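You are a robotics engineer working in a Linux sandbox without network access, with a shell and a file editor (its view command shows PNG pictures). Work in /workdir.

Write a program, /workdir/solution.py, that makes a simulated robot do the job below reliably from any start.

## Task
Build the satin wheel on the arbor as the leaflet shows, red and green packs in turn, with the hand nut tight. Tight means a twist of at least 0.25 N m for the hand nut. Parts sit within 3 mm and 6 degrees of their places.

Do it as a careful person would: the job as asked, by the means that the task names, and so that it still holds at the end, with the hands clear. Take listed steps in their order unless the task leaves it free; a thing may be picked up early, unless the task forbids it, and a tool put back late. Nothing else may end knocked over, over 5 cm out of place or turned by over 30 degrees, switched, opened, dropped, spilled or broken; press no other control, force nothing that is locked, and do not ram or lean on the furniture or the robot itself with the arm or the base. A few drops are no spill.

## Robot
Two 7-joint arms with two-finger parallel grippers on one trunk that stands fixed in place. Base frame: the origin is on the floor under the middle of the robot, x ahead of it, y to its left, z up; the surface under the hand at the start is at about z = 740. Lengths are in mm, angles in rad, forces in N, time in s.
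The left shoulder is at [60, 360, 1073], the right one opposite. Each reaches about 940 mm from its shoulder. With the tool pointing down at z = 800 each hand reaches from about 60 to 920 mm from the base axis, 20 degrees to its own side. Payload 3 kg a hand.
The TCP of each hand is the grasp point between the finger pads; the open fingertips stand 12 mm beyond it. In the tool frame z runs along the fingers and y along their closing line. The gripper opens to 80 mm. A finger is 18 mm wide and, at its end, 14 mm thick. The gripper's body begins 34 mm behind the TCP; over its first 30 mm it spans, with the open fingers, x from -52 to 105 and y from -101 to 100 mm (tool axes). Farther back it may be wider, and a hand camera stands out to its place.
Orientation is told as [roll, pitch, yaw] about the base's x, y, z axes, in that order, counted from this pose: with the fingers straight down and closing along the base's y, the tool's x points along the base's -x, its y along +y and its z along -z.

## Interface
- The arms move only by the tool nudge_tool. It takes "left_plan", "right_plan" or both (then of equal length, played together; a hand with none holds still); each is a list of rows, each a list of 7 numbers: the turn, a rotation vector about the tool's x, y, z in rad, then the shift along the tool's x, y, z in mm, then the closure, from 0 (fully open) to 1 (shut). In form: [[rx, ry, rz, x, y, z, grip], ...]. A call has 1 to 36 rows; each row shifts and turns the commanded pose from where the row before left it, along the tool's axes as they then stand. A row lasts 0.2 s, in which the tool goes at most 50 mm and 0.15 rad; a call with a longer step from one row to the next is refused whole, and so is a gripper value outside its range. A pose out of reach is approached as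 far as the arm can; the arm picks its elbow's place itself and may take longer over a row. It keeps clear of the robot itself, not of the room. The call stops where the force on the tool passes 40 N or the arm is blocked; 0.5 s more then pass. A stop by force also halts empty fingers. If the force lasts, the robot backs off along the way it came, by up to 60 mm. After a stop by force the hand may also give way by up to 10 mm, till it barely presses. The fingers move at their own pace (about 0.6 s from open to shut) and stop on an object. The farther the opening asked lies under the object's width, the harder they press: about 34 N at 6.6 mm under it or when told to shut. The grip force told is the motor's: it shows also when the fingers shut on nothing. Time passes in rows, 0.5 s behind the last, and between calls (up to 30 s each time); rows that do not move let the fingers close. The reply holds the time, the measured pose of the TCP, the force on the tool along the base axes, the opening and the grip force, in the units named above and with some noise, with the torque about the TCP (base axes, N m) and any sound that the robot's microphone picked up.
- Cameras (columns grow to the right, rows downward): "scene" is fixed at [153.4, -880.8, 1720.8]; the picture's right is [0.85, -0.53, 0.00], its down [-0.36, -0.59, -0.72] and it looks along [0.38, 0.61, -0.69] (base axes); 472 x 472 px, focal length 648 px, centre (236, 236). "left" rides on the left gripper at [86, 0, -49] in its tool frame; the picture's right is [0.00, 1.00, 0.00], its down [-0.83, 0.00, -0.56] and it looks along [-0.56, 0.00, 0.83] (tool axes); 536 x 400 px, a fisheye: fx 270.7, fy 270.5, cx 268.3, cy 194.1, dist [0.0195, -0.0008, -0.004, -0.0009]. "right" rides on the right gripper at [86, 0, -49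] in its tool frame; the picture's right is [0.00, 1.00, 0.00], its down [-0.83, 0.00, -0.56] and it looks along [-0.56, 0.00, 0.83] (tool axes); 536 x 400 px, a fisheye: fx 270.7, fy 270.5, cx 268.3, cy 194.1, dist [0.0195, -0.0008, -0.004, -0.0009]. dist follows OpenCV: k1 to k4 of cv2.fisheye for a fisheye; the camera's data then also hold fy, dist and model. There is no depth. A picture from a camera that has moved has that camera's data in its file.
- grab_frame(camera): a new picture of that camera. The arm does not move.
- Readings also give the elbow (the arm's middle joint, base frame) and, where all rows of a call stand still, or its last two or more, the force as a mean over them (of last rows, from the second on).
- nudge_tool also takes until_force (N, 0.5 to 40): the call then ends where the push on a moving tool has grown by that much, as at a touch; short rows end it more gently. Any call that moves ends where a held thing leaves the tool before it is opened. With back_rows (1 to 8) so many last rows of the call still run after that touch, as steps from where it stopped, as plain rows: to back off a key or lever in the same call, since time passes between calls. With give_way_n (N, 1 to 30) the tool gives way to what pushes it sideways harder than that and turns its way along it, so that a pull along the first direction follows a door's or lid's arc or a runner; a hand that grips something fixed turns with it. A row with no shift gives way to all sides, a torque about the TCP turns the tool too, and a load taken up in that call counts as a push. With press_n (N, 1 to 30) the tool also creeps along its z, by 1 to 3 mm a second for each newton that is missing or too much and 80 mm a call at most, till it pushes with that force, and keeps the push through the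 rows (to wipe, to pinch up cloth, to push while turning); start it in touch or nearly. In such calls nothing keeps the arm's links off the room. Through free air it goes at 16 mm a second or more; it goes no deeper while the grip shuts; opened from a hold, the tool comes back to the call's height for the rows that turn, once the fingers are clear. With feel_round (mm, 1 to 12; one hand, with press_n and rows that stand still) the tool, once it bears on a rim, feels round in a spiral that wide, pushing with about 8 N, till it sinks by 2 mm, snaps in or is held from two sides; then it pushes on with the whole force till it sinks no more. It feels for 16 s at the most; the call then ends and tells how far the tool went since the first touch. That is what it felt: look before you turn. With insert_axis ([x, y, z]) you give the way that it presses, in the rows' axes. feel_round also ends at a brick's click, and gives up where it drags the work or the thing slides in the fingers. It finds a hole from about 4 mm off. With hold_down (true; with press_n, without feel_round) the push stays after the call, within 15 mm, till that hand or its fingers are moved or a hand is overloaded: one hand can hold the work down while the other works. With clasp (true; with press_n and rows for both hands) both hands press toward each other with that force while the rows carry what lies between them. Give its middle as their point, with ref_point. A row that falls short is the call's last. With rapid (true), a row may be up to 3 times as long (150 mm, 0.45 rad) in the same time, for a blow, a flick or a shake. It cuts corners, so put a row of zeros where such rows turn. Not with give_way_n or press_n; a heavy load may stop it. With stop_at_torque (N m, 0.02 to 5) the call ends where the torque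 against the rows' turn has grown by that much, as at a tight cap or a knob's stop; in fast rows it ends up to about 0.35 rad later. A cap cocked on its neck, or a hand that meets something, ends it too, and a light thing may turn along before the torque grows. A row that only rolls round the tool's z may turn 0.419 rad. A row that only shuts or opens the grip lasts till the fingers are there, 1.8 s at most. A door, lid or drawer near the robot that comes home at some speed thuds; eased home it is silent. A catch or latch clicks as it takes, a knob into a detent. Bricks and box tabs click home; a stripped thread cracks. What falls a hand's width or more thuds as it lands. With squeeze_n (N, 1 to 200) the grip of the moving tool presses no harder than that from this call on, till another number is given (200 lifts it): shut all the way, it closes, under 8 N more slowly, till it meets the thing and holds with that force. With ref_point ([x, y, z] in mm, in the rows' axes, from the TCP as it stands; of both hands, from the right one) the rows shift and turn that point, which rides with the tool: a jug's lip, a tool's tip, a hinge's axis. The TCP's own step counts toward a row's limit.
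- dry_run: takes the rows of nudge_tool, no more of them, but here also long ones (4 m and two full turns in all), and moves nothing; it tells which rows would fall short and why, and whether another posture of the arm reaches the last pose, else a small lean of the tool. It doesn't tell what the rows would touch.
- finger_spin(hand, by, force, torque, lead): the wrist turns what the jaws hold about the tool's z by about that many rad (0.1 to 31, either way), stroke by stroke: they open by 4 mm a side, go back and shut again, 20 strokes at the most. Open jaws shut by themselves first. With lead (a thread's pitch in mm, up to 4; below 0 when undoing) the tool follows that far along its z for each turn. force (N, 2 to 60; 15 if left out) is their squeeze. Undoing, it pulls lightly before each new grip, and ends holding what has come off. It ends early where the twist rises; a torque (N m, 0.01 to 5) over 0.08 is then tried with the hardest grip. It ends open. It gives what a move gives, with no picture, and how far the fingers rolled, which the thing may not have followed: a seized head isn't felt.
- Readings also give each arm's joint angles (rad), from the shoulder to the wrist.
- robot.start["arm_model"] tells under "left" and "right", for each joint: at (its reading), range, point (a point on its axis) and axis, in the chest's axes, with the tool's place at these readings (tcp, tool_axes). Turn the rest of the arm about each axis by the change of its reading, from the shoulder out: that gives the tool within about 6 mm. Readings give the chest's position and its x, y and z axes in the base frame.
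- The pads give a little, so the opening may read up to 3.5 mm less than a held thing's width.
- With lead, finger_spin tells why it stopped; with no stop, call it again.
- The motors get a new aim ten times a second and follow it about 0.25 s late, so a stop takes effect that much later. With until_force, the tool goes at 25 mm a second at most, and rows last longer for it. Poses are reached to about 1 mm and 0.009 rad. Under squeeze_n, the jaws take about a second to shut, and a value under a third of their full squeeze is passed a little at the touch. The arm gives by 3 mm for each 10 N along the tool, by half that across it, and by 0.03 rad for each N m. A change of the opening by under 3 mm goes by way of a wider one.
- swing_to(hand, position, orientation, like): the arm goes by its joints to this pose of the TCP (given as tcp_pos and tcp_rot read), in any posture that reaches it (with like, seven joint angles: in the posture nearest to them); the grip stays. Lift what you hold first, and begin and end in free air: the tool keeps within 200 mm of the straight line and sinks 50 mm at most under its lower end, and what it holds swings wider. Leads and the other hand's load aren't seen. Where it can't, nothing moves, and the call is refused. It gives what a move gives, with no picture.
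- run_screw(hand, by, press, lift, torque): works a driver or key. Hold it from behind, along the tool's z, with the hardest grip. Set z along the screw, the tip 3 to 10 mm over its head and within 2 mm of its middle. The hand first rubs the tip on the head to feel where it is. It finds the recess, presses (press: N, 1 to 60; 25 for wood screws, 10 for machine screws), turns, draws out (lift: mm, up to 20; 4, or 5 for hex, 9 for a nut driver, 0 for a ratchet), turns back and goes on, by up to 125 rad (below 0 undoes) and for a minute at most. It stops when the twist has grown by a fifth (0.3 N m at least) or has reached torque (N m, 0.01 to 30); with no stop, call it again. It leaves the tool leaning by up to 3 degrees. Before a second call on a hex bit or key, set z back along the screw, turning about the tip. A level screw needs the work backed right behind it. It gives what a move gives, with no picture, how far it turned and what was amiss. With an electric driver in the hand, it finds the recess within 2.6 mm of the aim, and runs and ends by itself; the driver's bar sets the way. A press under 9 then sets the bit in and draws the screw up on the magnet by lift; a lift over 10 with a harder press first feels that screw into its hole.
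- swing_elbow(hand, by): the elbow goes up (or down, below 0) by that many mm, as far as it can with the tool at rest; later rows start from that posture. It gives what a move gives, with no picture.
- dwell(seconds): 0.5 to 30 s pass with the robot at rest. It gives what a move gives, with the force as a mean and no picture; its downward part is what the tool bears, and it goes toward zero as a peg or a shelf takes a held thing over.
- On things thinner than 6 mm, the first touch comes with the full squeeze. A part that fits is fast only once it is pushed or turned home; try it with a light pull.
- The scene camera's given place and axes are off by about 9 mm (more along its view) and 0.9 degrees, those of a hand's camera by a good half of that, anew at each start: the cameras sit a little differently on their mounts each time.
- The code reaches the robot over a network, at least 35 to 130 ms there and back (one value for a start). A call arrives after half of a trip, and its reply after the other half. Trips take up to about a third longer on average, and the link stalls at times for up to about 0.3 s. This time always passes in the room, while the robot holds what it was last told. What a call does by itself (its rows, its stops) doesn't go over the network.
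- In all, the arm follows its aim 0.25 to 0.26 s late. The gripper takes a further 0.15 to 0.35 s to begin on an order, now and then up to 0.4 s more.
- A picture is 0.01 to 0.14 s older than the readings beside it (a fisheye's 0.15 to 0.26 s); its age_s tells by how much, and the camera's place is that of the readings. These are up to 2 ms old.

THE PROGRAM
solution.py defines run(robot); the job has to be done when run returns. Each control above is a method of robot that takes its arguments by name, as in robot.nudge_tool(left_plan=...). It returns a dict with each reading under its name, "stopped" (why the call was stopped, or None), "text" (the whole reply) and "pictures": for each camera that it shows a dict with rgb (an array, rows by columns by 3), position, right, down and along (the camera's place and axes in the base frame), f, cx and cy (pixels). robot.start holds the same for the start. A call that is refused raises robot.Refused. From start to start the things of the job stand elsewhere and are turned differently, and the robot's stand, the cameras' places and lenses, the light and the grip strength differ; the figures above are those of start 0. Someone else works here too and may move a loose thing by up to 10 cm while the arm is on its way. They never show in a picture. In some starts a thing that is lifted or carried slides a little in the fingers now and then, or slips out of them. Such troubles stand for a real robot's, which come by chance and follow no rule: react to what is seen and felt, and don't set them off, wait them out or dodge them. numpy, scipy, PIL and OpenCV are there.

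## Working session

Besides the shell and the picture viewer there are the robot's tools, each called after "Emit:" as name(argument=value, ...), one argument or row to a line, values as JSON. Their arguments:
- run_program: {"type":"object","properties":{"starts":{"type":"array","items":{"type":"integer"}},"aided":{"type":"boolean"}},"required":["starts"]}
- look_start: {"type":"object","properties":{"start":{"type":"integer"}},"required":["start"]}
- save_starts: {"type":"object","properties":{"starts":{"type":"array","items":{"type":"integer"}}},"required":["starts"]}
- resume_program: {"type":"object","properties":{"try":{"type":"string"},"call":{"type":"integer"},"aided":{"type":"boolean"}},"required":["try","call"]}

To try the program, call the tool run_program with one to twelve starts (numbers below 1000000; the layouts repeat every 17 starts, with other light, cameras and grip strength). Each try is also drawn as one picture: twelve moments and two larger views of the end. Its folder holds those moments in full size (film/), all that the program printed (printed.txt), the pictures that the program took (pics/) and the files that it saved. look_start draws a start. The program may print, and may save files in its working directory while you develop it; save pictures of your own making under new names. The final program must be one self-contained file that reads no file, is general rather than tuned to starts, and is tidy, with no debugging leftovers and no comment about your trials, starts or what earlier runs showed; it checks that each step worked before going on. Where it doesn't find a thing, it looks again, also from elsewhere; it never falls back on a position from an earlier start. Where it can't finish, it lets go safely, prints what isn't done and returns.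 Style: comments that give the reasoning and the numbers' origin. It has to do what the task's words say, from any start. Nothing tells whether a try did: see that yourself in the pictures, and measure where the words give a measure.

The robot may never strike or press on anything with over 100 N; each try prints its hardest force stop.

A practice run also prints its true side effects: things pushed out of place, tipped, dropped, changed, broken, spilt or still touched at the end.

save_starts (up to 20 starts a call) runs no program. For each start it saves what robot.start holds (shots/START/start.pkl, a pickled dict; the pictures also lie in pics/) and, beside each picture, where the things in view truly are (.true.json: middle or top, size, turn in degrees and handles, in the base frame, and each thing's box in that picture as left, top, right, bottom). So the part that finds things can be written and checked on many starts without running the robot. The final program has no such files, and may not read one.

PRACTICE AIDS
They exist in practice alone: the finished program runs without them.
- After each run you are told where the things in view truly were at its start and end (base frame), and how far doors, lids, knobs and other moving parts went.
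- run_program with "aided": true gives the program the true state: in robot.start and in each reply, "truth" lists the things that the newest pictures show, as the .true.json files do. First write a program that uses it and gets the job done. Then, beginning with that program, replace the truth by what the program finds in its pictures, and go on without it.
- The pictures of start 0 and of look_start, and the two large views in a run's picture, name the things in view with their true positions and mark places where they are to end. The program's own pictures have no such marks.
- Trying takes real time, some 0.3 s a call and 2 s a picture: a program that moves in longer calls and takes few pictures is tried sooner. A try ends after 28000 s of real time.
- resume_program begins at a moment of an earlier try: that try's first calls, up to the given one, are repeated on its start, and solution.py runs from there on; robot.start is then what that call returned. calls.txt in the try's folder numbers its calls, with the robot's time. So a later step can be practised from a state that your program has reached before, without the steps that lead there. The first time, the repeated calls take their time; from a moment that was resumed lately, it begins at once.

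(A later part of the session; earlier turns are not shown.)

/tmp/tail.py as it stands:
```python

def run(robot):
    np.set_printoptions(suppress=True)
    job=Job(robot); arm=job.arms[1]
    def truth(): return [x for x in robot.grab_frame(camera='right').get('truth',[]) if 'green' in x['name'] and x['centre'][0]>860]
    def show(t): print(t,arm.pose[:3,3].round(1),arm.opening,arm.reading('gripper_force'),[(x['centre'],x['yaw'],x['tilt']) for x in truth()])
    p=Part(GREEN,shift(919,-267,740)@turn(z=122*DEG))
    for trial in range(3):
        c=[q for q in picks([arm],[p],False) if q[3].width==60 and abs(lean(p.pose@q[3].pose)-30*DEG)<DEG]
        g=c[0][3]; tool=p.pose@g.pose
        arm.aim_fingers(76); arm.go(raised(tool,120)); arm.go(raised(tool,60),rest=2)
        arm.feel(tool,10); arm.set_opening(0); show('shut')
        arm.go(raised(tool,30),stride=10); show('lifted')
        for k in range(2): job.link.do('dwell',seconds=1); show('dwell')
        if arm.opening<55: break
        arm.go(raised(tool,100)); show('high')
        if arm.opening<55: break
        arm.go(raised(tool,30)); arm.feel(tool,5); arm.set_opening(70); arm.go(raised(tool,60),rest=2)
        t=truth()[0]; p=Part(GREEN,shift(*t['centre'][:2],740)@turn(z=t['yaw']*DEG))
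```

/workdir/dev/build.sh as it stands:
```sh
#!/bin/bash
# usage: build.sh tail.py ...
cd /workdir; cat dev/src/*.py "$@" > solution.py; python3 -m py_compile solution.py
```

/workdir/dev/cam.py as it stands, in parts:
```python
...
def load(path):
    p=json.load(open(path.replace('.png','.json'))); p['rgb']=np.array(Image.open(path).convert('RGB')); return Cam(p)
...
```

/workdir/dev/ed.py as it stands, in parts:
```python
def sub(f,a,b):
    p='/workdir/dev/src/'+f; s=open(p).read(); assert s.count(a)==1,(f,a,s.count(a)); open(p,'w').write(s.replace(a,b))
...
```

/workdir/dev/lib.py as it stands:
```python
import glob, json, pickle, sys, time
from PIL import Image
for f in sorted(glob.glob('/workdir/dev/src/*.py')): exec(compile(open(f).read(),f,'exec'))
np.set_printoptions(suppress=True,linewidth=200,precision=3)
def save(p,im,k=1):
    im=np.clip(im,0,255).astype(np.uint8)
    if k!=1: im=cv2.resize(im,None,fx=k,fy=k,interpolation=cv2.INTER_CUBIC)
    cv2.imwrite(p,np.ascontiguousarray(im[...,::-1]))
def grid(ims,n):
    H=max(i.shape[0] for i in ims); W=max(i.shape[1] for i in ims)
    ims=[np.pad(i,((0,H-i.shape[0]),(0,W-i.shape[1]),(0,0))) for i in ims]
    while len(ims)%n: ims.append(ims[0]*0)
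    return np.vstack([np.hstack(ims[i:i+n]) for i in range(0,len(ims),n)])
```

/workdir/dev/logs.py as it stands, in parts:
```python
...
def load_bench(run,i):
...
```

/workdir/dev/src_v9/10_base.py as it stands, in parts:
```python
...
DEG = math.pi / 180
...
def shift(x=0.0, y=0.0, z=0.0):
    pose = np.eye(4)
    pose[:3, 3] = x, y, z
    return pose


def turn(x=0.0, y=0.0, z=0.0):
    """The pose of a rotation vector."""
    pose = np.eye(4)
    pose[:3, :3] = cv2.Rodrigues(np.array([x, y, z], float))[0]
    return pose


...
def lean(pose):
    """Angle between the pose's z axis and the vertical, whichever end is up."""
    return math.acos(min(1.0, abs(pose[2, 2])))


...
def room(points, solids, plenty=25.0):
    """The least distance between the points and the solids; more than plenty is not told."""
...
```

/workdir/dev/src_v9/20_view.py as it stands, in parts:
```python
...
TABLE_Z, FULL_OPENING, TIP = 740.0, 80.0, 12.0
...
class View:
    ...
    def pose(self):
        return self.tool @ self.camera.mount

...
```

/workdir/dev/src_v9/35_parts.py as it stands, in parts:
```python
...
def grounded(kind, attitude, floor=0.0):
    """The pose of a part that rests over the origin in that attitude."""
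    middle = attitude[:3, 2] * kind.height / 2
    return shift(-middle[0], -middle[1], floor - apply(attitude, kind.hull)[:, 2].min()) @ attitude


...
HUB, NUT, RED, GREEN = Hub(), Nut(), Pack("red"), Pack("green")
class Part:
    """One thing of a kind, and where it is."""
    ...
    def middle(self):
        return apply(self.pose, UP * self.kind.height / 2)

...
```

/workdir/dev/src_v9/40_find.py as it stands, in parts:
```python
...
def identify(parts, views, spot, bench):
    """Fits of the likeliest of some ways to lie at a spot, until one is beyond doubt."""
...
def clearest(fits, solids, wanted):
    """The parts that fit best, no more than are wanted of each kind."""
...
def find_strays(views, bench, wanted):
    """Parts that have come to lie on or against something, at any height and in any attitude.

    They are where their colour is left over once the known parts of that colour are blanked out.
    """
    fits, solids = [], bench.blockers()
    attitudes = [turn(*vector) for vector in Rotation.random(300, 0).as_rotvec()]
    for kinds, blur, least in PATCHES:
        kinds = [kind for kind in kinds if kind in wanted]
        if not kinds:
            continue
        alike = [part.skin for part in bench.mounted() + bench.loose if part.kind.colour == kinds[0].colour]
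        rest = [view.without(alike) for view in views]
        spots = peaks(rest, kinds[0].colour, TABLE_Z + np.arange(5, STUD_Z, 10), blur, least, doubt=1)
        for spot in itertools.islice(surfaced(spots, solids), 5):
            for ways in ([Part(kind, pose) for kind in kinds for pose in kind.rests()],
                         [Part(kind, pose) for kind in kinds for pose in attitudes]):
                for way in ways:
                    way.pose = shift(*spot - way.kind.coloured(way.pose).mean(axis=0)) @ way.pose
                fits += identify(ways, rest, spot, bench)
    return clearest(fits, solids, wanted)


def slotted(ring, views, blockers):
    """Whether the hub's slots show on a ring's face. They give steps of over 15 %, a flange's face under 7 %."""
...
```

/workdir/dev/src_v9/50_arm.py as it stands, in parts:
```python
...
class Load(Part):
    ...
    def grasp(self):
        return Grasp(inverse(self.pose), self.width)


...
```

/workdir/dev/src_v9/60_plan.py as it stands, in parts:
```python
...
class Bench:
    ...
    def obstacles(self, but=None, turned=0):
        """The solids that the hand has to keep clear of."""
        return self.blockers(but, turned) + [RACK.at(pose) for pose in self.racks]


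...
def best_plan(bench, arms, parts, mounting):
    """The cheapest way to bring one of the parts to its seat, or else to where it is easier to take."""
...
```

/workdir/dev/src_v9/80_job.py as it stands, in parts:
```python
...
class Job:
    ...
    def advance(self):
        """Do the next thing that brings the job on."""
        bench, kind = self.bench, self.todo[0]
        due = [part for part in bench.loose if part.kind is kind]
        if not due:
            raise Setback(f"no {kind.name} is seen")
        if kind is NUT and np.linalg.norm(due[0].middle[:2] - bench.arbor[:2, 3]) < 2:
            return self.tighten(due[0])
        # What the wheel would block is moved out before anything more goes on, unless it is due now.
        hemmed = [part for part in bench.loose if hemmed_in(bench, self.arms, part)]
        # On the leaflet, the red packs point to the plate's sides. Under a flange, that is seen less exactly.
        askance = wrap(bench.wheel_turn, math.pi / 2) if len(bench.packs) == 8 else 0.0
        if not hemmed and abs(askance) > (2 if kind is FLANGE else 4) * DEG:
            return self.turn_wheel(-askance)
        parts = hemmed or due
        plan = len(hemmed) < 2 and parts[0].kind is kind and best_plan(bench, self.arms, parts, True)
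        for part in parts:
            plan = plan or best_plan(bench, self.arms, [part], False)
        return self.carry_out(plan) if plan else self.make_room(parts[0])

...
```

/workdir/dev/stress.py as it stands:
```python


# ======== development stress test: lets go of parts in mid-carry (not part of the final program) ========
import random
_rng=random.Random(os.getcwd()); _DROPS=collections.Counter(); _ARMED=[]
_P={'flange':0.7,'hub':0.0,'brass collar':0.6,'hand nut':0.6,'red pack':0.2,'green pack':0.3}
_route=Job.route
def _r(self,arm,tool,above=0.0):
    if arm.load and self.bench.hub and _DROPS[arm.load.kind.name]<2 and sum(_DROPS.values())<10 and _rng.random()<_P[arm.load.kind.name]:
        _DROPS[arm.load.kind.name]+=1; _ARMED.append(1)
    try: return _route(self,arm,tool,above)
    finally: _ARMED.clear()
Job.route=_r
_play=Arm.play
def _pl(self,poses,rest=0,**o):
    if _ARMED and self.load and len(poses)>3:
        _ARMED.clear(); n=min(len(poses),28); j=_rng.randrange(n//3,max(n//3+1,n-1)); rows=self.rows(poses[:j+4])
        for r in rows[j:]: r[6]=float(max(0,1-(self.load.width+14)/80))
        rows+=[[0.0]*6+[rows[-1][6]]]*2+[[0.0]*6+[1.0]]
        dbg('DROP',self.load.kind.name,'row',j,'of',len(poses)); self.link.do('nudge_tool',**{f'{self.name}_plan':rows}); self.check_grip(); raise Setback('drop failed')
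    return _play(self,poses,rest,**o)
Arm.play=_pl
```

```bash
cd /workdir; grep -E "PLAN|TURN|SETBACK|DROP|STOCK|fit (look_at|read_wheel)" runs/028_start75/debug.txt | tail -22 | cut -c1-200; for s in 73 76; do grep -A2 DROP runs/028_start$s/debug.txt | tail -3 | cut -c1-110; done
```

```text
STOCK [('fla', 635, -88, 745, 0), ('bra', 525, 141, 746, 0), ('han', 509, -28, 753, 0), ('gre', 719, 71, 853, 1)] racks 2
TURN 90.0
   fit read_wheel hub 0.92 moved [-0.2 -0.5  0.   0.  -0.  -0.4] [670.1  79.4 815. ] yaw 91.2 lean 0.0 ERR [ 0.1 -0.6  0. ] dyaw 0.2 tilt 0
PLAN green pack [719.  71. 853.] right mount [636. 112. 795.] slot 1 w 16.0 32.0 tilt 1 0
   fit look_at green pack 0.0 moved [ 7.5 -0.5 -4.5 -1.8 -5.8  0.3] [722.5  75.6 848.8] yaw 45.8 lean 6.1 ERR [17.5 28.6 34.8] dyaw 89.8 tilt 2
SETBACK the green pack is not where it should be ['advance', 'carry_out', '_tk', 'take', 'look_at']
   fit read_wheel hub 0.93 moved [ 0.2 -0.  -0.  -0.   0.   0.7] [670.1  79.6 815. ] yaw 91.4 lean 0.0 ERR [ 0.1 -0.4 -0. ] dyaw 0.4 tilt 0
   fit read_wheel hub 0.93 moved [-0.   0.  -0.  -0.   0.   0.4] [670.1  79.6 815. ] yaw 91.4 lean 0.0 ERR [ 0.1 -0.4 -0. ] dyaw 0.4 tilt 0
STOCK [('fla', 635, -87, 745, 0), ('bra', 525, 141, 746, 0), ('han', 509, -28, 753, 0), ('gre', 678, 128, 854, 1)] racks 2
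TURN -180.0
   fit read_wheel hub 1.0 moved [-0.6  0.1 -0.   0.  -0.  -2.9] [670.2  80.2 815. ] yaw -88.3 lean 0.0 ERR [ 0.2  0.2 -0. ] dyaw -0.3 tilt 0
PLAN green pack [678. 128. 854.] right mount [705.  47. 795.] slot 1 w 16.0 32.0 tilt 1 0
   fit look_at green pack 0.0 moved [ 0.8 -0.2 -2.7 -0.3  1.5 -0.9] [676.9 129.2 851.3] yaw 134.8 lean 2.4 ERR [-26.1  14.2  37.3] dyaw 87.8 tilt 2
SETBACK the green pack is not where it should be ['advance', 'carry_out', '_tk', 'take', 'look_at']
   fit read_wheel hub 0.91 moved [-0.2  0.1 -0.   0.  -0.  -2.1] [670.3  80.5 815. ] yaw -88.3 lean 0.0 ERR [ 0.3  0.5 -0. ] dyaw -0.3 tilt 0
   fit read_wheel hub 0.91 moved [-0.   0.  -0.   0.  -0.  -1.8] [670.3  80.5 815. ] yaw -88.3 lean 0.0 ERR [ 0.3  0.5 -0. ] dyaw -0.3 tilt 0
STOCK [('bra', 525, 141, 746, 0), ('han', 509, -28, 753, 0), ('fla', 635, -88, 745, 0), ('gre', 664, 33, 854, 1)] racks 2
TURN 90.0
   fit read_wheel hub 0.91 moved [-0.9 -0.5 -0.   0.  -0.  -0.6] [669.4  80.  815. ] yaw 0.0 lean 0.0 ERR [-0.6 -0.  -0. ] dyaw 0.0 tilt 0
PLAN green pack [664.  33. 854.] left mount [703. 114. 795.] slot 1 w 16.0 32.0 tilt 13 12
   fit look_at green pack 0.0 moved [-1.9  1.2  3.2  2.1  1.2 -1.6] [662.7  34.3 857.1] yaw -45.6 lean 3.5 ERR [ 26.7 -11.7  43.1] dyaw 89.4 tilt 2
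SETBACK the green pack is not where it should be ['advance', 'carry_out', '_tk', 'take', 'look_at']
DROP flange row 3 of 8
491 nudge r 753.6 10 [668.9, 30.1, 915.3] [-0.007, -0.002, 2.098] F [-0.4, 0.6, 0.0] w 0.0  ["right joints all
492 dwell r 755.1 0 [668.9, 30.1, 915.3] [-0.007, 0.0, 2.098] F [-0.7, 0.3, 0.1] w 0.0 {'seconds': 1} ['heard:
DROP brass collar row 7 of 10
639 nudge r 985.8 13 [670.6, -71.5, 901.7] [0.005, -0.007, 2.096] F [-0.5, -0.8, 0.2] w 0.2  ["right joints al
640 dwell r 987.4 0 [670.6, -71.5, 901.7] [0.005, -0.007, 2.096] F [0.1, -0.9, 0.7] w 0.2 {'seconds': 1} ['hea
```

```bash
cd /workdir; export OMP_NUM_THREADS=1; cat > /tmp/e3.py <<'EOF'
exec(open('/workdir/dev/ed.py').read())
sub('80_job.py','''        parts = hemmed or due
        plan = len(hemmed) < 2 and parts[0].kind is kind and best_plan(bench, self.arms, parts, True)
''','''        parts, plan = hemmed or due, None
        if len(hemmed) < 2 and parts[0].kind is kind:
            plan = best_plan(bench, self.arms, parts, True)
        if plan and hemmed and plan.place.wheel_turn:
            plan = None  # the part may lie on the wheel, and would go round with it
''')
EOF
python3 /tmp/e3.py; dev/build.sh; (python3 dev/mkcases.py 028_start71 028_start73 028_start75 & python3 dev/mkcases.py 028_start72 028_start74 028_start76; wait); python3 dev/case.py '028*'; grep -h "^PLAN" runs/028*/debug.txt | grep -E "w (10|12|26|40) " | cut -c1-120; grep -B12 -h "red pack is not where" runs/028_start71/debug.txt | grep -E "PLAN|fit|TURN" | cut -c1-170;  grep -B12 -h "green pack is not where" runs/028_start73/debug.txt | grep -E "PLAN|fit|TURN" | cut -c1-170
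```

```text
028_start72 6
028_start71 11
028_start74 8
028_start73 6
028_start76 7
028_start75 6
028_start71_1 | 10s | OFF red p[712, 93, 760] tilt 0 [-12.4   3.4  12.2] dt 89 dy -2 | stray red p
028_start71_2 | 12s | stray red p
028_start71_5 | 8s | MISSING flang[669, -71, 854] tilt 21 | EXTRA flang[424. 535. 862.] | stray flang
028_start71_6 | 9s | MISSING flang[669, -71, 854] tilt 22
028_start72_4 | 11s | stray flang
028_start72_5 | 5s | stray brass
028_start73_1 | 7s | stray green
028_start73_2 | 6s | stray green
028_start75_3 | 9s | stray green
028_start75_4 | 6s | stray green
028_start75_5 | 6s | stray green
44 cases; seconds [ 6.  9. 12.]
PLAN hand nut [ 673. -272.  761.] right restage [439.  -6. 762.] slot None w 26 42 tilt 1 0
   fit find_on_arbor red pack 0.0 moved [ 0.7 -1.1 -0.  -2.7 -0.7  1. ] [ 669.9 -117.8  822.4] yaw -88.8 lean 2.8 ERR [ -42.1 -210.8   62.4] dyaw -159.8 tilt 0
   fit find_on_arbor red pack 0.0 moved [ 0.1 -0.1  1.3 -0.3 -0.1  1.6] [ 670.2 -117.4  831.8] yaw -88.1 lean 0.3 ERR [ -41.8 -210.4   71.8] dyaw -159.1 tilt 0
   fit find_on_arbor red pack 0.0 moved [ 0.2 -0.5  0.8 -0.9 -0.4  0.4] [ 669.9 -117.4  839.3] yaw -89.4 lean 1.0 ERR [ -42.1 -210.4   79.3] dyaw -160.4 tilt 0
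   fit find_on_arbor red pack 0.0 moved [ 0.3 -0.5 -0.6 -1.6 -0.4  1.4] [ 670.2 -117.5  845.9] yaw -88.3 lean 1.7 ERR [ -41.8 -210.5   85.9] dyaw -159.3 tilt 0
   fit find_on_arbor red pack 0.0 moved [ 0.3 -0.2  0.6 -0.4 -0.5  1.3] [ 670.1 -117.4  855.1] yaw -88.5 lean 0.6 ERR [ -41.9 -210.4   95.1] dyaw -159.5 tilt 0
PLAN red pack [700.  96. 772.] left restage [450. 180. 740.] slot None w 60.0 76.0 tilt 29 60
   fit look_at red pack 0.35 moved [  0.7  -2.5   1.9 -17.7  -2.1  -5.2] [698.7  96.8 768.7] yaw 71.9 lean 73.4 ERR [-13.3   3.8   8.7] dyaw 0.9 tilt 0
   fit read_wheel hub 0.89 moved [-0.6 -0.3  0.  -0.  -0.  -0.5] [670.   30.1 815. ] yaw 88.2 lean 0.0 ERR [-0.   0.1  0. ] dyaw 0.2 tilt 0
PLAN green pack [725.  -3. 853.] right mount [637.  65. 795.] slot 1 w 16.0 32.0 tilt 1 0
   fit look_at green pack 0.0 moved [ 2.5  3.5 -0.9  0.6 -2.4  8.1] [723.4   0.2 852.2] yaw 60.3 lean 3.2 ERR [21.4  5.2 38.2] dyaw 107.3 tilt 1
```

```bash
cd /workdir; export OMP_NUM_THREADS=1; cat > /tmp/e3.py <<'EOF'
exec(open('/workdir/dev/ed.py').read())
sub('40_find.py','''                fits += identify(ways, rest, spot, bench)
    return clearest(fits, solids, wanted)
''','''                fits += identify(ways, rest, spot, bench)
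    # Nothing floats: a part touches another thing, or is no higher than a rack.
    fits = [(share, part) for share, part in fits if room(part.skin, solids) < 6 or part.lowest < TABLE_Z + 22]
    return clearest(fits, solids, wanted)
''')
EOF
python3 /tmp/e3.py; dev/build.sh; python3 dev/case.py '028_start7[1235]*' '025_start6[569]*' | grep -vE "^[0-9a-z_]* \| [0-9]*s \| stray [a-z ]*$"; cp -r dev/src dev/src_v10; dev/build.sh dev/harness.py dev/stress.py
```

```text
028_start71_1 | 10s | OFF red p[712, 93, 760] tilt 0 [-10.5   3.    7.7] dt 83 dy 2 | stray red p
028_start71_5 | 8s | MISSING flang[669, -71, 854] tilt 21
028_start71_6 | 9s | MISSING flang[669, -71, 854] tilt 22
56 cases; seconds [ 5. 10. 13.]
```

Emit:
run_program(
  starts=[77,78,79,80,81,82],
  aided=true,
)

```text
start 77: the program ran to its end; ended at 1798 s after 1130 calls; force stops 0; side effects: none; picture: runs/029_start77/film.png
truly, at the start (base frame, mm): wheel flange middle [646.0, 135.0, 745.0], turned 4.0 degrees; wheel flange middle [504.0, -105.0, 745.0], turned 14.0 degrees; slotted hub middle [815.0, 242.0, 760.0], turned 86.0 degrees; red fleece pack middle [820.0, 153.0, 760.0], turned -55.0 degrees; red fleece pack middle [712.0, 471.0, 760.0], turned 154.0 degrees; red fleece pack middle [592.0, 31.0, 760.0], turned 112.0 degrees; red fleece pack middle [561.0, 183.0, 760.0], turned -15.0 degrees; green fleece pack middle [803.0, -487.0, 760.0], turned -118.0 degrees; green fleece pack middle [728.0, 106.0, 760.0], turned -78.0 degrees; green fleece pack middle [497.0, -220.0, 760.0], turned -35.0 degrees; green fleece pack middle [573.0, -399.0, 760.0], turned -99.0 degrees; brass collar middle [723.0, -143.0, 746.0], turned 152.0 degrees; hand nut middle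 [616.0, -130.0, 753.0], turned -78.0 degrees; pack rack middle [685.0, -330.0, 748.0], turned -90.0 degrees; pack rack middle [685.0, 290.0, 748.0], turned -90.0 degrees
truly, at the end (base frame, mm): wheel flange middle [720.0, -20.0, 790.0], turned 9.0 degrees; wheel flange middle [720.0, -19.0, 840.0], turned 15.0 degrees; slotted hub middle [720.0, -20.0, 815.0], turned 0.0 degrees; red fleece pack middle [721.0, -68.0, 814.0], turned -90.0 degrees; red fleece pack middle [768.0, -20.0, 814.0], turned 0.0 degrees; red fleece pack middle [673.0, -20.0, 814.0], turned -180.0 degrees; red fleece pack middle [721.0, 28.0, 814.0], turned 88.0 degrees; green fleece pack middle [755.0, -53.0, 814.0], turned -45.0 degrees; green fleece pack middle [754.0, 14.0, 814.0], turned 45.0 degrees; green fleece pack middle [687.0, -54.0, 814.0], turned -135.0 degrees; green fleece pack middle [686.0, 14.0, 814.0], turned 135.0 degrees; brass collar middle [720.0, -20.0, 851.0], turned 149.0 degrees; hand nut middle [720.0, -20.0, 870.0], turned -118.0 degrees; pack rack middle [684.0, -330.0, 748.0], turned -90.0 degrees; pack rack middle [685.0, 290.0, 748.0], turned -90.0 degrees
Setback: the flange is not in the fingers.
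Setback: the flange is not where it should be.
Setback: the red pack is not in the fingers.
Setback: the green pack has shifted in the fingers.
Setback: the green pack is not in the fingers.
Setback: the green pack is not in the fingers.
Setback: the flange is not in the fingers.
Setback: the brass collar is not in the fingers.
Setback: the hand nut is not in the fingers.
Setback: the hand nut is not in the fingers.
The wheel is built and the hand nut is tight.
cpu 108 calls 1130

start 78: the program ran to its end; ended at 2783 s after 1785 calls; force stops 0; side effects: none; picture: runs/029_start78/film.png
truly, at the start (base frame, mm): wheel flange middle [524.0, 217.0, 745.0], turned -20.0 degrees; wheel flange middle [626.0, -89.0, 745.0], turned -107.0 degrees; slotted hub middle [484.0, -11.0, 760.0], turned 163.0 degrees; red fleece pack middle [823.0, 156.0, 760.0], turned -1.0 degrees; red fleece pack middle [717.0, 317.0, 760.0], turned -108.0 degrees; red fleece pack middle [571.0, 452.0, 760.0], turned 174.0 degrees; red fleece pack middle [722.0, 222.0, 760.0], turned -82.0 degrees; green fleece pack middle [566.0, -428.0, 760.0], turned -93.0 degrees; green fleece pack middle [432.0, -86.0, 760.0], turned -29.0 degrees; green fleece pack middle [637.0, -304.0, 768.0], turned 137.0 degrees; green fleece pack middle [732.0, -432.0, 760.0], turned 143.0 degrees; brass collar middle [733.0, -96.0, 746.0], turned 83.0 degrees; hand nut middle [811.0, -341.0, 753.0], turned -30.0 degrees; pack rack middle [649.0, -244.0, 748.0], turned -64.0 degrees; pack rack middle [635.0, 340.0, 748.0], turned -90.0 degrees
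truly, at the end (base frame, mm): wheel flange middle [670.0, 30.0, 790.0], turned -17.0 degrees; wheel flange middle [670.0, 30.0, 840.0], turned 96.0 degrees; slotted hub middle [670.0, 30.0, 815.0], turned -88.0 degrees; red fleece pack middle [672.0, -18.0, 814.0], turned -88.0 degrees; red fleece pack middle [718.0, 31.0, 814.0], turned 2.0 degrees; red fleece pack middle [669.0, 78.0, 814.0], turned 92.0 degrees; red fleece pack middle [623.0, 28.0, 814.0], turned -178.0 degrees; green fleece pack middle [705.0, -3.0, 814.0], turned -43.0 degrees; green fleece pack middle [638.0, -5.0, 814.0], turned -133.0 degrees; green fleece pack middle [703.0, 65.0, 814.0], turned 47.0 degrees; green fleece pack middle [635.0, 63.0, 814.0], turned 137.0 degrees; brass collar middle [670.0, 30.0, 851.0], turned 147.0 degrees; hand nut middle [670.0, 30.0, 870.0], turned -30.0 degrees; pack rack middle [635.0, 340.0, 748.0], turned -90.0 degrees
Setback: the hub is not in the fingers.
Setback: the hub is not where it should be.
Setback: the hub is not in the fingers.
Setback: the red pack is not in the fingers.
Setback: the green pack is not in the fingers.
Setback: the green pack is not in the fingers.
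Setback: the brass collar is not in the fingers.
Setback: the brass collar is not in the fingers.
Setback: the flange is not in the fingers.
Setback: the flange is not in the fingers.
Setback: the red pack is not in the fingers.
Setback: the red pack is not in the fingers.
The wheel is built and the hand nut is tight.
cpu 166 calls 1785

start 79: the program ran to its end; ended at 1532 s after 919 calls; force stops 0; side effects: none; picture: runs/029_start79/film.png
truly, at the start (base frame, mm): wheel flange middle [434.0, 81.0, 745.0], turned -179.0 degrees; wheel flange middle [763.0, -283.0, 745.0], turned -166.0 degrees; slotted hub middle [538.0, -76.0, 760.0], turned -126.0 degrees; red fleece pack middle [508.0, 131.0, 760.0], turned -134.0 degrees; red fleece pack middle [783.0, 57.0, 760.0], turned -58.0 degrees; red fleece pack middle [535.0, 315.0, 760.0], turned -140.0 degrees; red fleece pack middle [626.0, 73.0, 760.0], turned 130.0 degrees; green fleece pack middle [710.0, -396.0, 760.0], turned 108.0 degrees; green fleece pack middle [763.0, -371.0, 760.0], turned 86.0 degrees; green fleece pack middle [783.0, -147.0, 760.0], turned 58.0 degrees; green fleece pack middle [524.0, -402.0, 760.0], turned -124.0 degrees; brass collar middle [774.0, -68.0, 746.0], turned -1.0 degrees; hand nut middle [570.0, -190.0, 753.0], turned -151.0 degrees; pack rack middle [635.0, -380.0, 748.0], turned -90.0 degrees; pack rack middle [635.0, 240.0, 748.0], turned -90.0 degrees
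truly, at the end (base frame, mm): wheel flange middle [670.0, -70.0, 840.0], turned 179.0 degrees; wheel flange middle [670.0, -70.0, 790.0], turned 178.0 degrees; slotted hub middle [670.0, -70.0, 815.0], turned 134.0 degrees; red fleece pack middle [622.0, -70.0, 814.0], turned -179.0 degrees; red fleece pack middle [718.0, -71.0, 814.0], turned -1.0 degrees; red fleece pack middle [669.0, -117.0, 814.0], turned -91.0 degrees; red fleece pack middle [671.0, -22.0, 814.0], turned 89.0 degrees; green fleece pack middle [703.0, -104.0, 814.0], turned -46.0 degrees; green fleece pack middle [638.0, -34.0, 815.0], turned 130.0 degrees; green fleece pack middle [704.0, -37.0, 814.0], turned 44.0 degrees; green fleece pack middle [635.0, -102.0, 814.0], turned -136.0 degrees; brass collar middle [670.0, -70.0, 851.0], turned -112.0 degrees; hand nut middle [670.0, -70.0, 870.0], turned 136.0 degrees; pack rack middle [635.0, -382.0, 748.0], turned -90.0 degrees; pack rack middle [635.0, 242.0, 748.0], turned -90.0 degrees
Setback: the red pack is not in the fingers.
Setback: the flange is not in the fingers.
Setback: the brass collar is not in the fingers.
Setback: the hand nut is not in the fingers.
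Setback: the hand nut is not in the fingers.
The wheel is built and the hand nut is tight.
cpu 75 calls 919

start 80: the program ran to its end; ended at 3076 s after 1960 calls; force stops 0; side effects: none; picture: runs/029_start80/film.png
truly, at the start (base frame, mm): wheel flange middle [792.0, -55.0, 745.0], turned 131.0 degrees; wheel flange middle [508.0, -188.0, 745.0], turned -163.0 degrees; slotted hub middle [427.0, 62.0, 760.0], turned -109.0 degrees; red fleece pack middle [483.0, 259.0, 748.0], turned -82.0 degrees; red fleece pack middle [842.0, 311.0, 760.0], turned 15.0 degrees; red fleece pack middle [554.0, 509.0, 760.0], turned 110.0 degrees; red fleece pack middle [703.0, 347.0, 760.0], turned 129.0 degrees; green fleece pack middle [481.0, -99.0, 760.0], turned 81.0 degrees; green fleece pack middle [720.0, -102.0, 760.0], turned -93.0 degrees; green fleece pack middle [532.0, -359.0, 760.0], turned -69.0 degrees; green fleece pack middle [592.0, -217.0, 767.0], turned -179.0 degrees; brass collar middle [778.0, -284.0, 746.0], turned 137.0 degrees; hand nut middle [634.0, -74.0, 753.0], turned 173.0 degrees; pack rack middle [553.0, 275.0, 748.0], turned -74.0 degrees; pack rack middle [641.0, -288.0, 748.0], turned -87.0 degrees
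truly, at the end (base frame, mm): wheel flange middle [670.0, 30.0, 840.0], turned 37.0 degrees; wheel flange middle [670.0, 30.0, 790.0], turned -141.0 degrees; slotted hub middle [670.0, 30.0, 815.0], turned -89.0 degrees; red fleece pack middle [623.0, 30.0, 814.0], turned -179.0 degrees; red fleece pack middle [671.0, -18.0, 814.0], turned -88.0 degrees; red fleece pack middle [670.0, 78.0, 814.0], turned 91.0 degrees; red fleece pack middle [718.0, 31.0, 814.0], turned 1.0 degrees; green fleece pack middle [705.0, -3.0, 814.0], turned -44.0 degrees; green fleece pack middle [636.0, 64.0, 814.0], turned 136.0 degrees; green fleece pack middle [637.0, -4.0, 814.0], turned -134.0 degrees; green fleece pack middle [704.0, 65.0, 814.0], turned 46.0 degrees; brass collar middle [670.0, 30.0, 851.0], turned -168.0 degrees; hand nut middle [670.0, 30.0, 870.0], turned 38.0 degrees; pack rack middle [553.0, 275.0, 748.0], turned -74.0 degrees; pack rack middle [642.0, -288.0, 748.0], turned -87.0 degrees
Setback: the red pack is not in the fingers.
Setback: the hub is not where it should be.
Setback: something is in the way to the red pack.
Setback: something is in the way to the red pack.
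Setback: the red pack is not in the fingers.
Setback: the red pack is not in the fingers.
Setback: the green pack is not in the fingers.
Setback: the green pack is not in the fingers.
Setback: the green pack is not in the fingers.
Setback: the brass collar is not in the fingers.
Setback: the brass collar is not in the fingers.
Setback: the brass collar is not in the fingers.
Setback: the hand nut is not in the fingers.
Setback: the hand nut is not held as it should be.
Setback: the hand nut is not in the fingers.
The wheel is built and the hand nut is tight.
cpu 178 calls 1960

start 81: the program ran to its end; ended at 578 s after 408 calls; force stops 0; side effects: none; picture: runs/029_start81/film.png
truly, at the start (base frame, mm): wheel flange middle [500.0, 268.0, 745.0], turned 120.0 degrees; wheel flange middle [558.0, -121.0, 745.0], turned 37.0 degrees; slotted hub middle [562.0, 5.0, 760.0], turned 124.0 degrees; red fleece pack middle [639.0, 193.0, 760.0], turned -127.0 degrees; red fleece pack middle [497.0, 455.0, 760.0], turned -94.0 degrees; red fleece pack middle [581.0, 264.0, 760.0], turned -100.0 degrees; red fleece pack middle [776.0, 393.0, 760.0], turned -48.0 degrees; green fleece pack middle [826.0, -3.0, 760.0], turned 14.0 degrees; green fleece pack middle [819.0, -204.0, 760.0], turned -3.0 degrees; green fleece pack middle [733.0, -56.0, 760.0], turned -18.0 degrees; green fleece pack middle [919.0, -267.0, 760.0], turned 122.0 degrees; brass collar middle [822.0, 181.0, 746.0], turned -117.0 degrees; hand nut middle [738.0, 213.0, 753.0], turned 50.0 degrees; pack rack middle [685.0, 390.0, 748.0], turned -90.0 degrees
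truly, at the end (base frame, mm): wheel flange middle [500.0, 268.0, 745.0], turned 120.0 degrees; wheel flange middle [720.0, 80.0, 790.0], turned 80.0 degrees; slotted hub middle [720.0, 80.0, 815.0], turned 136.0 degrees; red fleece pack middle [451.0, 91.0, 760.0], turned -30.0 degrees; red fleece pack middle [497.0, 455.0, 760.0], turned -94.0 degrees; red fleece pack middle [720.0, 32.0, 814.0], turned -89.0 degrees; red fleece pack middle [858.0, 30.0, 760.0], turned 147.0 degrees; green fleece pack middle [451.0, -31.0, 760.0], turned -30.0 degrees; green fleece pack middle [819.0, -204.0, 760.0], turned -3.0 degrees; green fleece pack middle [450.0, -211.0, 760.0], turned -60.0 degrees; green fleece pack middle [919.0, -267.0, 760.0], turned 122.0 degrees; brass collar middle [822.0, 181.0, 746.0], turned -117.0 degrees; hand nut middle [738.0, 213.0, 753.0], turned 50.0 degrees; leaflet middle [1006.0, 34.0, 873.0], turned -89.0 degrees; pack rack middle [685.0, 390.0, 748.0], turned -90.0 degrees; pack rack middle [685.0, -230.0, 748.0], turned -90.0 degrees
Setback: the red pack is not in the fingers.
Setback: there is no way to take the red pack.
Setback: there is no way to take the red pack.
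harness quit ('there is no way to take the red pack',)
cpu 50 calls 408

start 82: the program ran to its end; ended at 1654 s after 973 calls; force stops 0; side effects: none; picture: runs/029_start82/film.png
truly, at the start (base frame, mm): wheel flange middle [598.0, 31.0, 745.0], turned -164.0 degrees; wheel flange middle [702.0, -142.0, 745.0], turned 178.0 degrees; slotted hub middle [496.0, 198.0, 760.0], turned 64.0 degrees; red fleece pack middle [798.0, 224.0, 760.0], turned -165.0 degrees; red fleece pack middle [512.0, 23.0, 760.0], turned -44.0 degrees; red fleece pack middle [780.0, 151.0, 760.0], turned 41.0 degrees; red fleece pack middle [512.0, 111.0, 760.0], turned 48.0 degrees; green fleece pack middle [564.0, -39.0, 760.0], turned 176.0 degrees; green fleece pack middle [785.0, -342.0, 760.0], turned -65.0 degrees; green fleece pack middle [654.0, -80.0, 760.0], turned -172.0 degrees; green fleece pack middle [516.0, -325.0, 760.0], turned 61.0 degrees; brass collar middle [628.0, 123.0, 746.0], turned 162.0 degrees; hand nut middle [840.0, 3.0, 753.0], turned 73.0 degrees; pack rack middle [685.0, -280.0, 748.0], turned -90.0 degrees; pack rack middle [685.0, 340.0, 748.0], turned -90.0 degrees
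truly, at the end (base frame, mm): wheel flange middle [720.0, 30.0, 790.0], turned -149.0 degrees; wheel flange middle [720.0, 30.0, 840.0], turned -125.0 degrees; slotted hub middle [720.0, 30.0, 815.0], turned 179.0 degrees; red fleece pack middle [673.0, 31.0, 814.0], turned 179.0 degrees; red fleece pack middle [768.0, 29.0, 814.0], turned -1.0 degrees; red fleece pack middle [721.0, 78.0, 814.0], turned 89.0 degrees; red fleece pack middle [720.0, -18.0, 814.0], turned -91.0 degrees; green fleece pack middle [687.0, 64.0, 814.0], turned 134.0 degrees; green fleece pack middle [754.0, -4.0, 814.0], turned -46.0 degrees; green fleece pack middle [686.0, -3.0, 814.0], turned -136.0 degrees; green fleece pack middle [755.0, 63.0, 814.0], turned 44.0 degrees; brass collar middle [720.0, 30.0, 851.0], turned -3.0 degrees; hand nut middle [720.0, 30.0, 870.0], turned 122.0 degrees; pack rack middle [685.0, 340.0, 748.0], turned -90.0 degrees; pack rack middle [685.0, -280.0, 748.0], turned -90.0 degrees
Setback: the red pack is not in the fingers.
Setback: the green pack is not in the fingers.
Setback: the green pack is not in the fingers.
Setback: the flange is not in the fingers.
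Setback: the flange is not in the fingers.
Setback: the brass collar is not in the fingers.
Setback: the brass collar is not in the fingers.
The wheel is built and the hand nut is tight.
cpu 95 calls 973
```

```bash
cd /workdir; export OMP_NUM_THREADS=1; dev/build.sh; ls runs/029_start79; cat dev/t47.py; python3 dev/t47.py 029_start81 1 2>&1 | tail -20; grep -E "PLAN|TURN|DROP" runs/029_start79/debug.txt | cut -c1-100 | tail -22
```

```text
benches.pkl
calls.txt
debug.txt
film
film.png
pics
printed.txt
rec.pkl
solution.py
exec(open('/workdir/dev/logs.py').read())
b,arms,why,todo=load_bench(sys.argv[1],int(sys.argv[2])); print(why,b.arbor[:3,3].round())
for p in b.loose:
    if not best_plan(b,arms,[p],False):
        print(p.kind.name,p.middle.round(),p.pose[:3,:3].round(2).tolist())
        out=[]
        for cost,part,arm,g in picks(arms,[p],False):
            tool=p.pose@g.pose; sk=arm.skin(tool,g.width+10); sol=b.obstacles()
            r=min((room(sk+z*UP,[s]),i,z) for z in (0,30,60,90) for i,s in enumerate(sol))
            out.append((round(r[0],1),arm.name,g.width,round(lean(tool)/DEG),round(cost,1),'z',r[2],(sol[r[1]].middle-b.arbor[:3,3]).round(),sol[r[1]].half,round(sk[:,2].min()-740,1)))
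        for o in sorted(out,key=lambda o:-o[0])[:12]: print('  ',*o)
there is no way to take the red pack [720.  80. 740.]
red pack [859.  31. 759.] [[-0.84, -0.54, -0.0], [0.54, -0.84, 0.0], [-0.0, 0.0, 1.0]]
   -13.6 left 16.0 24 2.2 z 0 [-0. -0. 75.] [29. 29. 20.] 20.9
   -13.7 left 16.0 36 2.5 z 30 [-0. -0. 75.] [29. 29. 20.] 8.2
   -13.8 left 16.0 30 1.7 z 30 [-0. -0. 75.] [29. 29. 20.] 13.3
   -13.8 left 16.0 42 2.2 z 60 [-0. -0. 75.] [29. 29. 20.] -11.2
   -13.8 left 16.0 42 2.8 z 60 [-0. -0. 75.] [29. 29. 20.] -4.2
   -13.8 left 16.0 48 3.0 z 60 [-0. -0. 75.] [29. 29. 20.] -16.3
   -13.9 left 16.0 24 1.6 z 30 [-0. -0. 75.] [29. 29. 20.] 13.9
   -13.9 left 16.0 36 1.9 z 30 [-0. -0. 75.] [29. 29. 20.] 1.2
   -13.9 left 16.0 30 2.3 z 30 [-0. -0. 75.] [29. 29. 20.] 20.3
   -17.7 left 16.0 48 2.4 z 0 [-0. -0. 75.] [29. 29. 20.] -23.3
PLAN green pack [ 450. -180.  760.] right mount [704. -36. 795.] slot 3 w 16.0 32.0 tilt 0 0
PLAN green pack [ 763. -372.  759.] right mount [637. -35. 795.] slot 5 w 16.0 32.0 tilt 0 0
PLAN green pack [ 710. -396.  759.] right mount [ 703. -105.  795.] slot 1 w 16.0 32.0 tilt 0 0
PLAN green pack [ 524. -401.  759.] right restage [ 450. -150.  740.] slot None w 16.0 32.0 tilt 0 0
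PLAN green pack [ 450. -150.  759.] left mount [ 636. -103.  795.] slot 7 w 16.0 32.0 tilt 0 0
PLAN flange [434.  81. 745.] right mount [670. -70. 835.] slot None w 58 74 tilt 0 0
DROP flange row 4 of 10
PLAN flange [556.   7. 745.] left mount [670. -70. 835.] slot None w 58 74 tilt 0 0
PLAN brass collar [450. -30. 746.] right mount [670. -70. 845.] slot None w 32 48 tilt 0 0
DROP brass collar row 9 of 14
PLAN brass collar [619. -61. 839.] left mount [670. -70. 845.] slot None w 32 48 tilt 3 0
PLAN hand nut [ 570. -190.  753.] right mount [670. -70. 857.] slot None w 42 58 tilt 0 0
DROP hand nut row 6 of 9
PLAN hand nut [ 625. -277.  761.] right restage [450.  -0. 766.] slot None w 48 64 tilt 24 0
PLAN hand nut [453.  -1. 753.] left restage [450. -13. 762.] slot None w 48 64 tilt 24 66
PLAN hand nut [451.   3. 759.] right restage [450.   0. 740.] slot None w 48 64 tilt 54 36
PLAN hand nut [448.   1. 753.] right mount [670. -70. 857.] slot None w 42 58 tilt 0 0
DROP hand nut row 10 of 16
PLAN hand nut [655. 126. 753.] left restage [450.  -0. 766.] slot None w 42 58 tilt 1 0
PLAN hand nut [450.   0. 753.] left restage [450. -13. 762.] slot None w 48 64 tilt 24 66
PLAN hand nut [451.   0. 758.] right restage [450.   0. 740.] slot None w 48 64 tilt 54 36
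PLAN hand nut [449.   0. 753.] left mount [670. -70. 857.] slot None w 42 58 tilt 0 0
```

```bash
cd /workdir; export OMP_NUM_THREADS=1; cat > dev/t52.py <<'EOF'
exec(open('/workdir/dev/logs.py').read())
b,arms,why,todo=load_bench('029_start81',1); p0=min(b.loose,key=lambda p:np.linalg.norm(p.middle-[859,31,759])); b.loose=[p0]
print('leaflet',b.leaflet[:3,3].round())
def ok(p):
    b.loose=[p]; pl=best_plan(b,arms,[p],False); return pl and (pl.arm.name[0],pl.grasp.width,round(lean(p.pose@pl.grasp.pose)/DEG))
def sw(p,a): return Part(p.kind,p.pose@shift(10)@turn(z=a*DEG)@shift(-10))
print([ok(sw(p0,a)) for a in (0,-25,25,-35,35)])
rng=np.random.default_rng(1); b.rings=b.rings[:2]
for lying in (0,1):
  res=collections.Counter(); bad=[]
  for i in range(40):
    a=rng.uniform(-np.pi,np.pi); r=rng.uniform(100,190)
    p=Part(RED,shift(*b.arbor[:2,3]+r*np.array([np.cos(a),np.sin(a)]),740)@turn(z=rng.uniform(0,7))@grounded(RED,turn(x=lying*np.pi/2)))
    b.loose=[p]
    if room(p.skin,b.obstacles(p))<0: continue
    k='direct' if ok(p) else 'swivel' if not lying and (ok(sw(p,25)) or ok(sw(p,-25))) else 'none'; res[k]+=1
    if k=='none':
        bare=copy.copy(b); bare.rings,bare.packs=[],{}; bare.loose=[p]
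        bad.append((p.middle[:2].round().tolist(),bool(best_plan(bare,arms,[p],False))))
  print(lying,dict(res),bad)
EOF
python3 dev/t52.py
```

```text
leaflet [912.  32. 740.]
[None, None, ('l', 16.0, 30), None, ('l', 16.0, 24)]
0 {'direct': 39} []
1 {'direct': 36, 'none': 1} [([813.0, -25.0], True)]
```

```bash
cd /workdir; export OMP_NUM_THREADS=1; cat > dev/t53.py <<'EOF'
import pickle,sys,glob,numpy as np
for p in sorted(q for a in sys.argv[1:] for q in glob.glob(f'/workdir/runs/{a}/rec.pkl')):
    d=p[:-7]
    if 'is built' not in open(d+'printed.txt').read(): continue
    T=[]
    with open(p,'rb') as f:
        while True:
            try: c,k,r=pickle.load(f)
            except Exception: break
            if c=='grab_frame' and r.get('truth'): T=r['truth']
    P=[t for t in T if 'fleece' in t['name']]; n=[t for t in T if 'nut' in t['name']]
    if not n: continue
    c=np.round(np.array(n[0]['centre'][:2])/10)*10
    a=[(t['yaw']+22.5)%45-22.5 for t in P]
    e=[np.linalg.norm(np.subtract(t['centre'][:2],c)-47.6*np.array([np.cos(np.radians(t['yaw']-x)),np.sin(np.radians(t['yaw']-x))])) for t,x in zip(P,a)]
    s=open(d+'debug.txt').read()
    print(d.split('/')[3][:3]+'_'+d.split('start')[1][:-1],f'{np.median(a):.0f}/{max(a,key=abs):.0f}/{max(e):.1f}','D'*('DROP' in s)+'T'*('TURN' in s),end=' | ')
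EOF
python3 dev/t53.py '01[6-9]*' '02*'
```

```text
017_13 1/1/1.5 T | 017_14 1/-2/2.1 T | 017_4 1/1/1.5 T | 017_8 -2/-2/2.0  | 018_17 1/-2/1.5 T | 018_20 2/2/1.5 T | 018_23 1/1/2.1 T | 018_24 0/-3/2.0 T | 018_26 0/0/1.4 T | 018_27 0/0/1.5  | 018_28 -1/-1/1.5  | 018_33 -1/2/1.5 T | 021_40 1/1/2.1 DT | 021_47 -1/-1/1.1 DT | 023_54 1/1/1.5 D | 023_55 1/2/2.1 DT | 023_56 1/1/1.5 D | 023_59 1/1/1.1 D | 024_61 2/2/2.1 T | 024_62 1/-3/1.5 T | 024_63 0/2/1.5 T | 024_64 2/2/2.1 T | 025_69 0/-1/1.2 DT | 025_70 0/1/1.2 DT | 028_71 0/1/1.2 D | 028_72 0/0/0.9 DT | 028_74 1/-2/1.5 DT | 029_77 0/-2/1.5 DT | 029_78 2/2/2.1 DT | 029_79 -1/-5/2.9 DT | 029_80 1/2/1.5 DT | 029_82 -1/-1/1.5 DT | 
```

```bash
cd /workdir; for d in runs/02[1-9]*/; do [ -f $d/debug.txt ] && grep -E "^(TURN|PLAN)" $d/debug.txt | awk '/^TURN/{s=s" "$2; next} {if (s!="" && $2=="flange") printf "%s |", s; s=""}'; done; echo
```

```text
 -2.2 | -5.5 | -2.6 | 3.4 | -2.9 | -2.0 | -2.3 | -4.4 | -2.0 | -4.9 |
```

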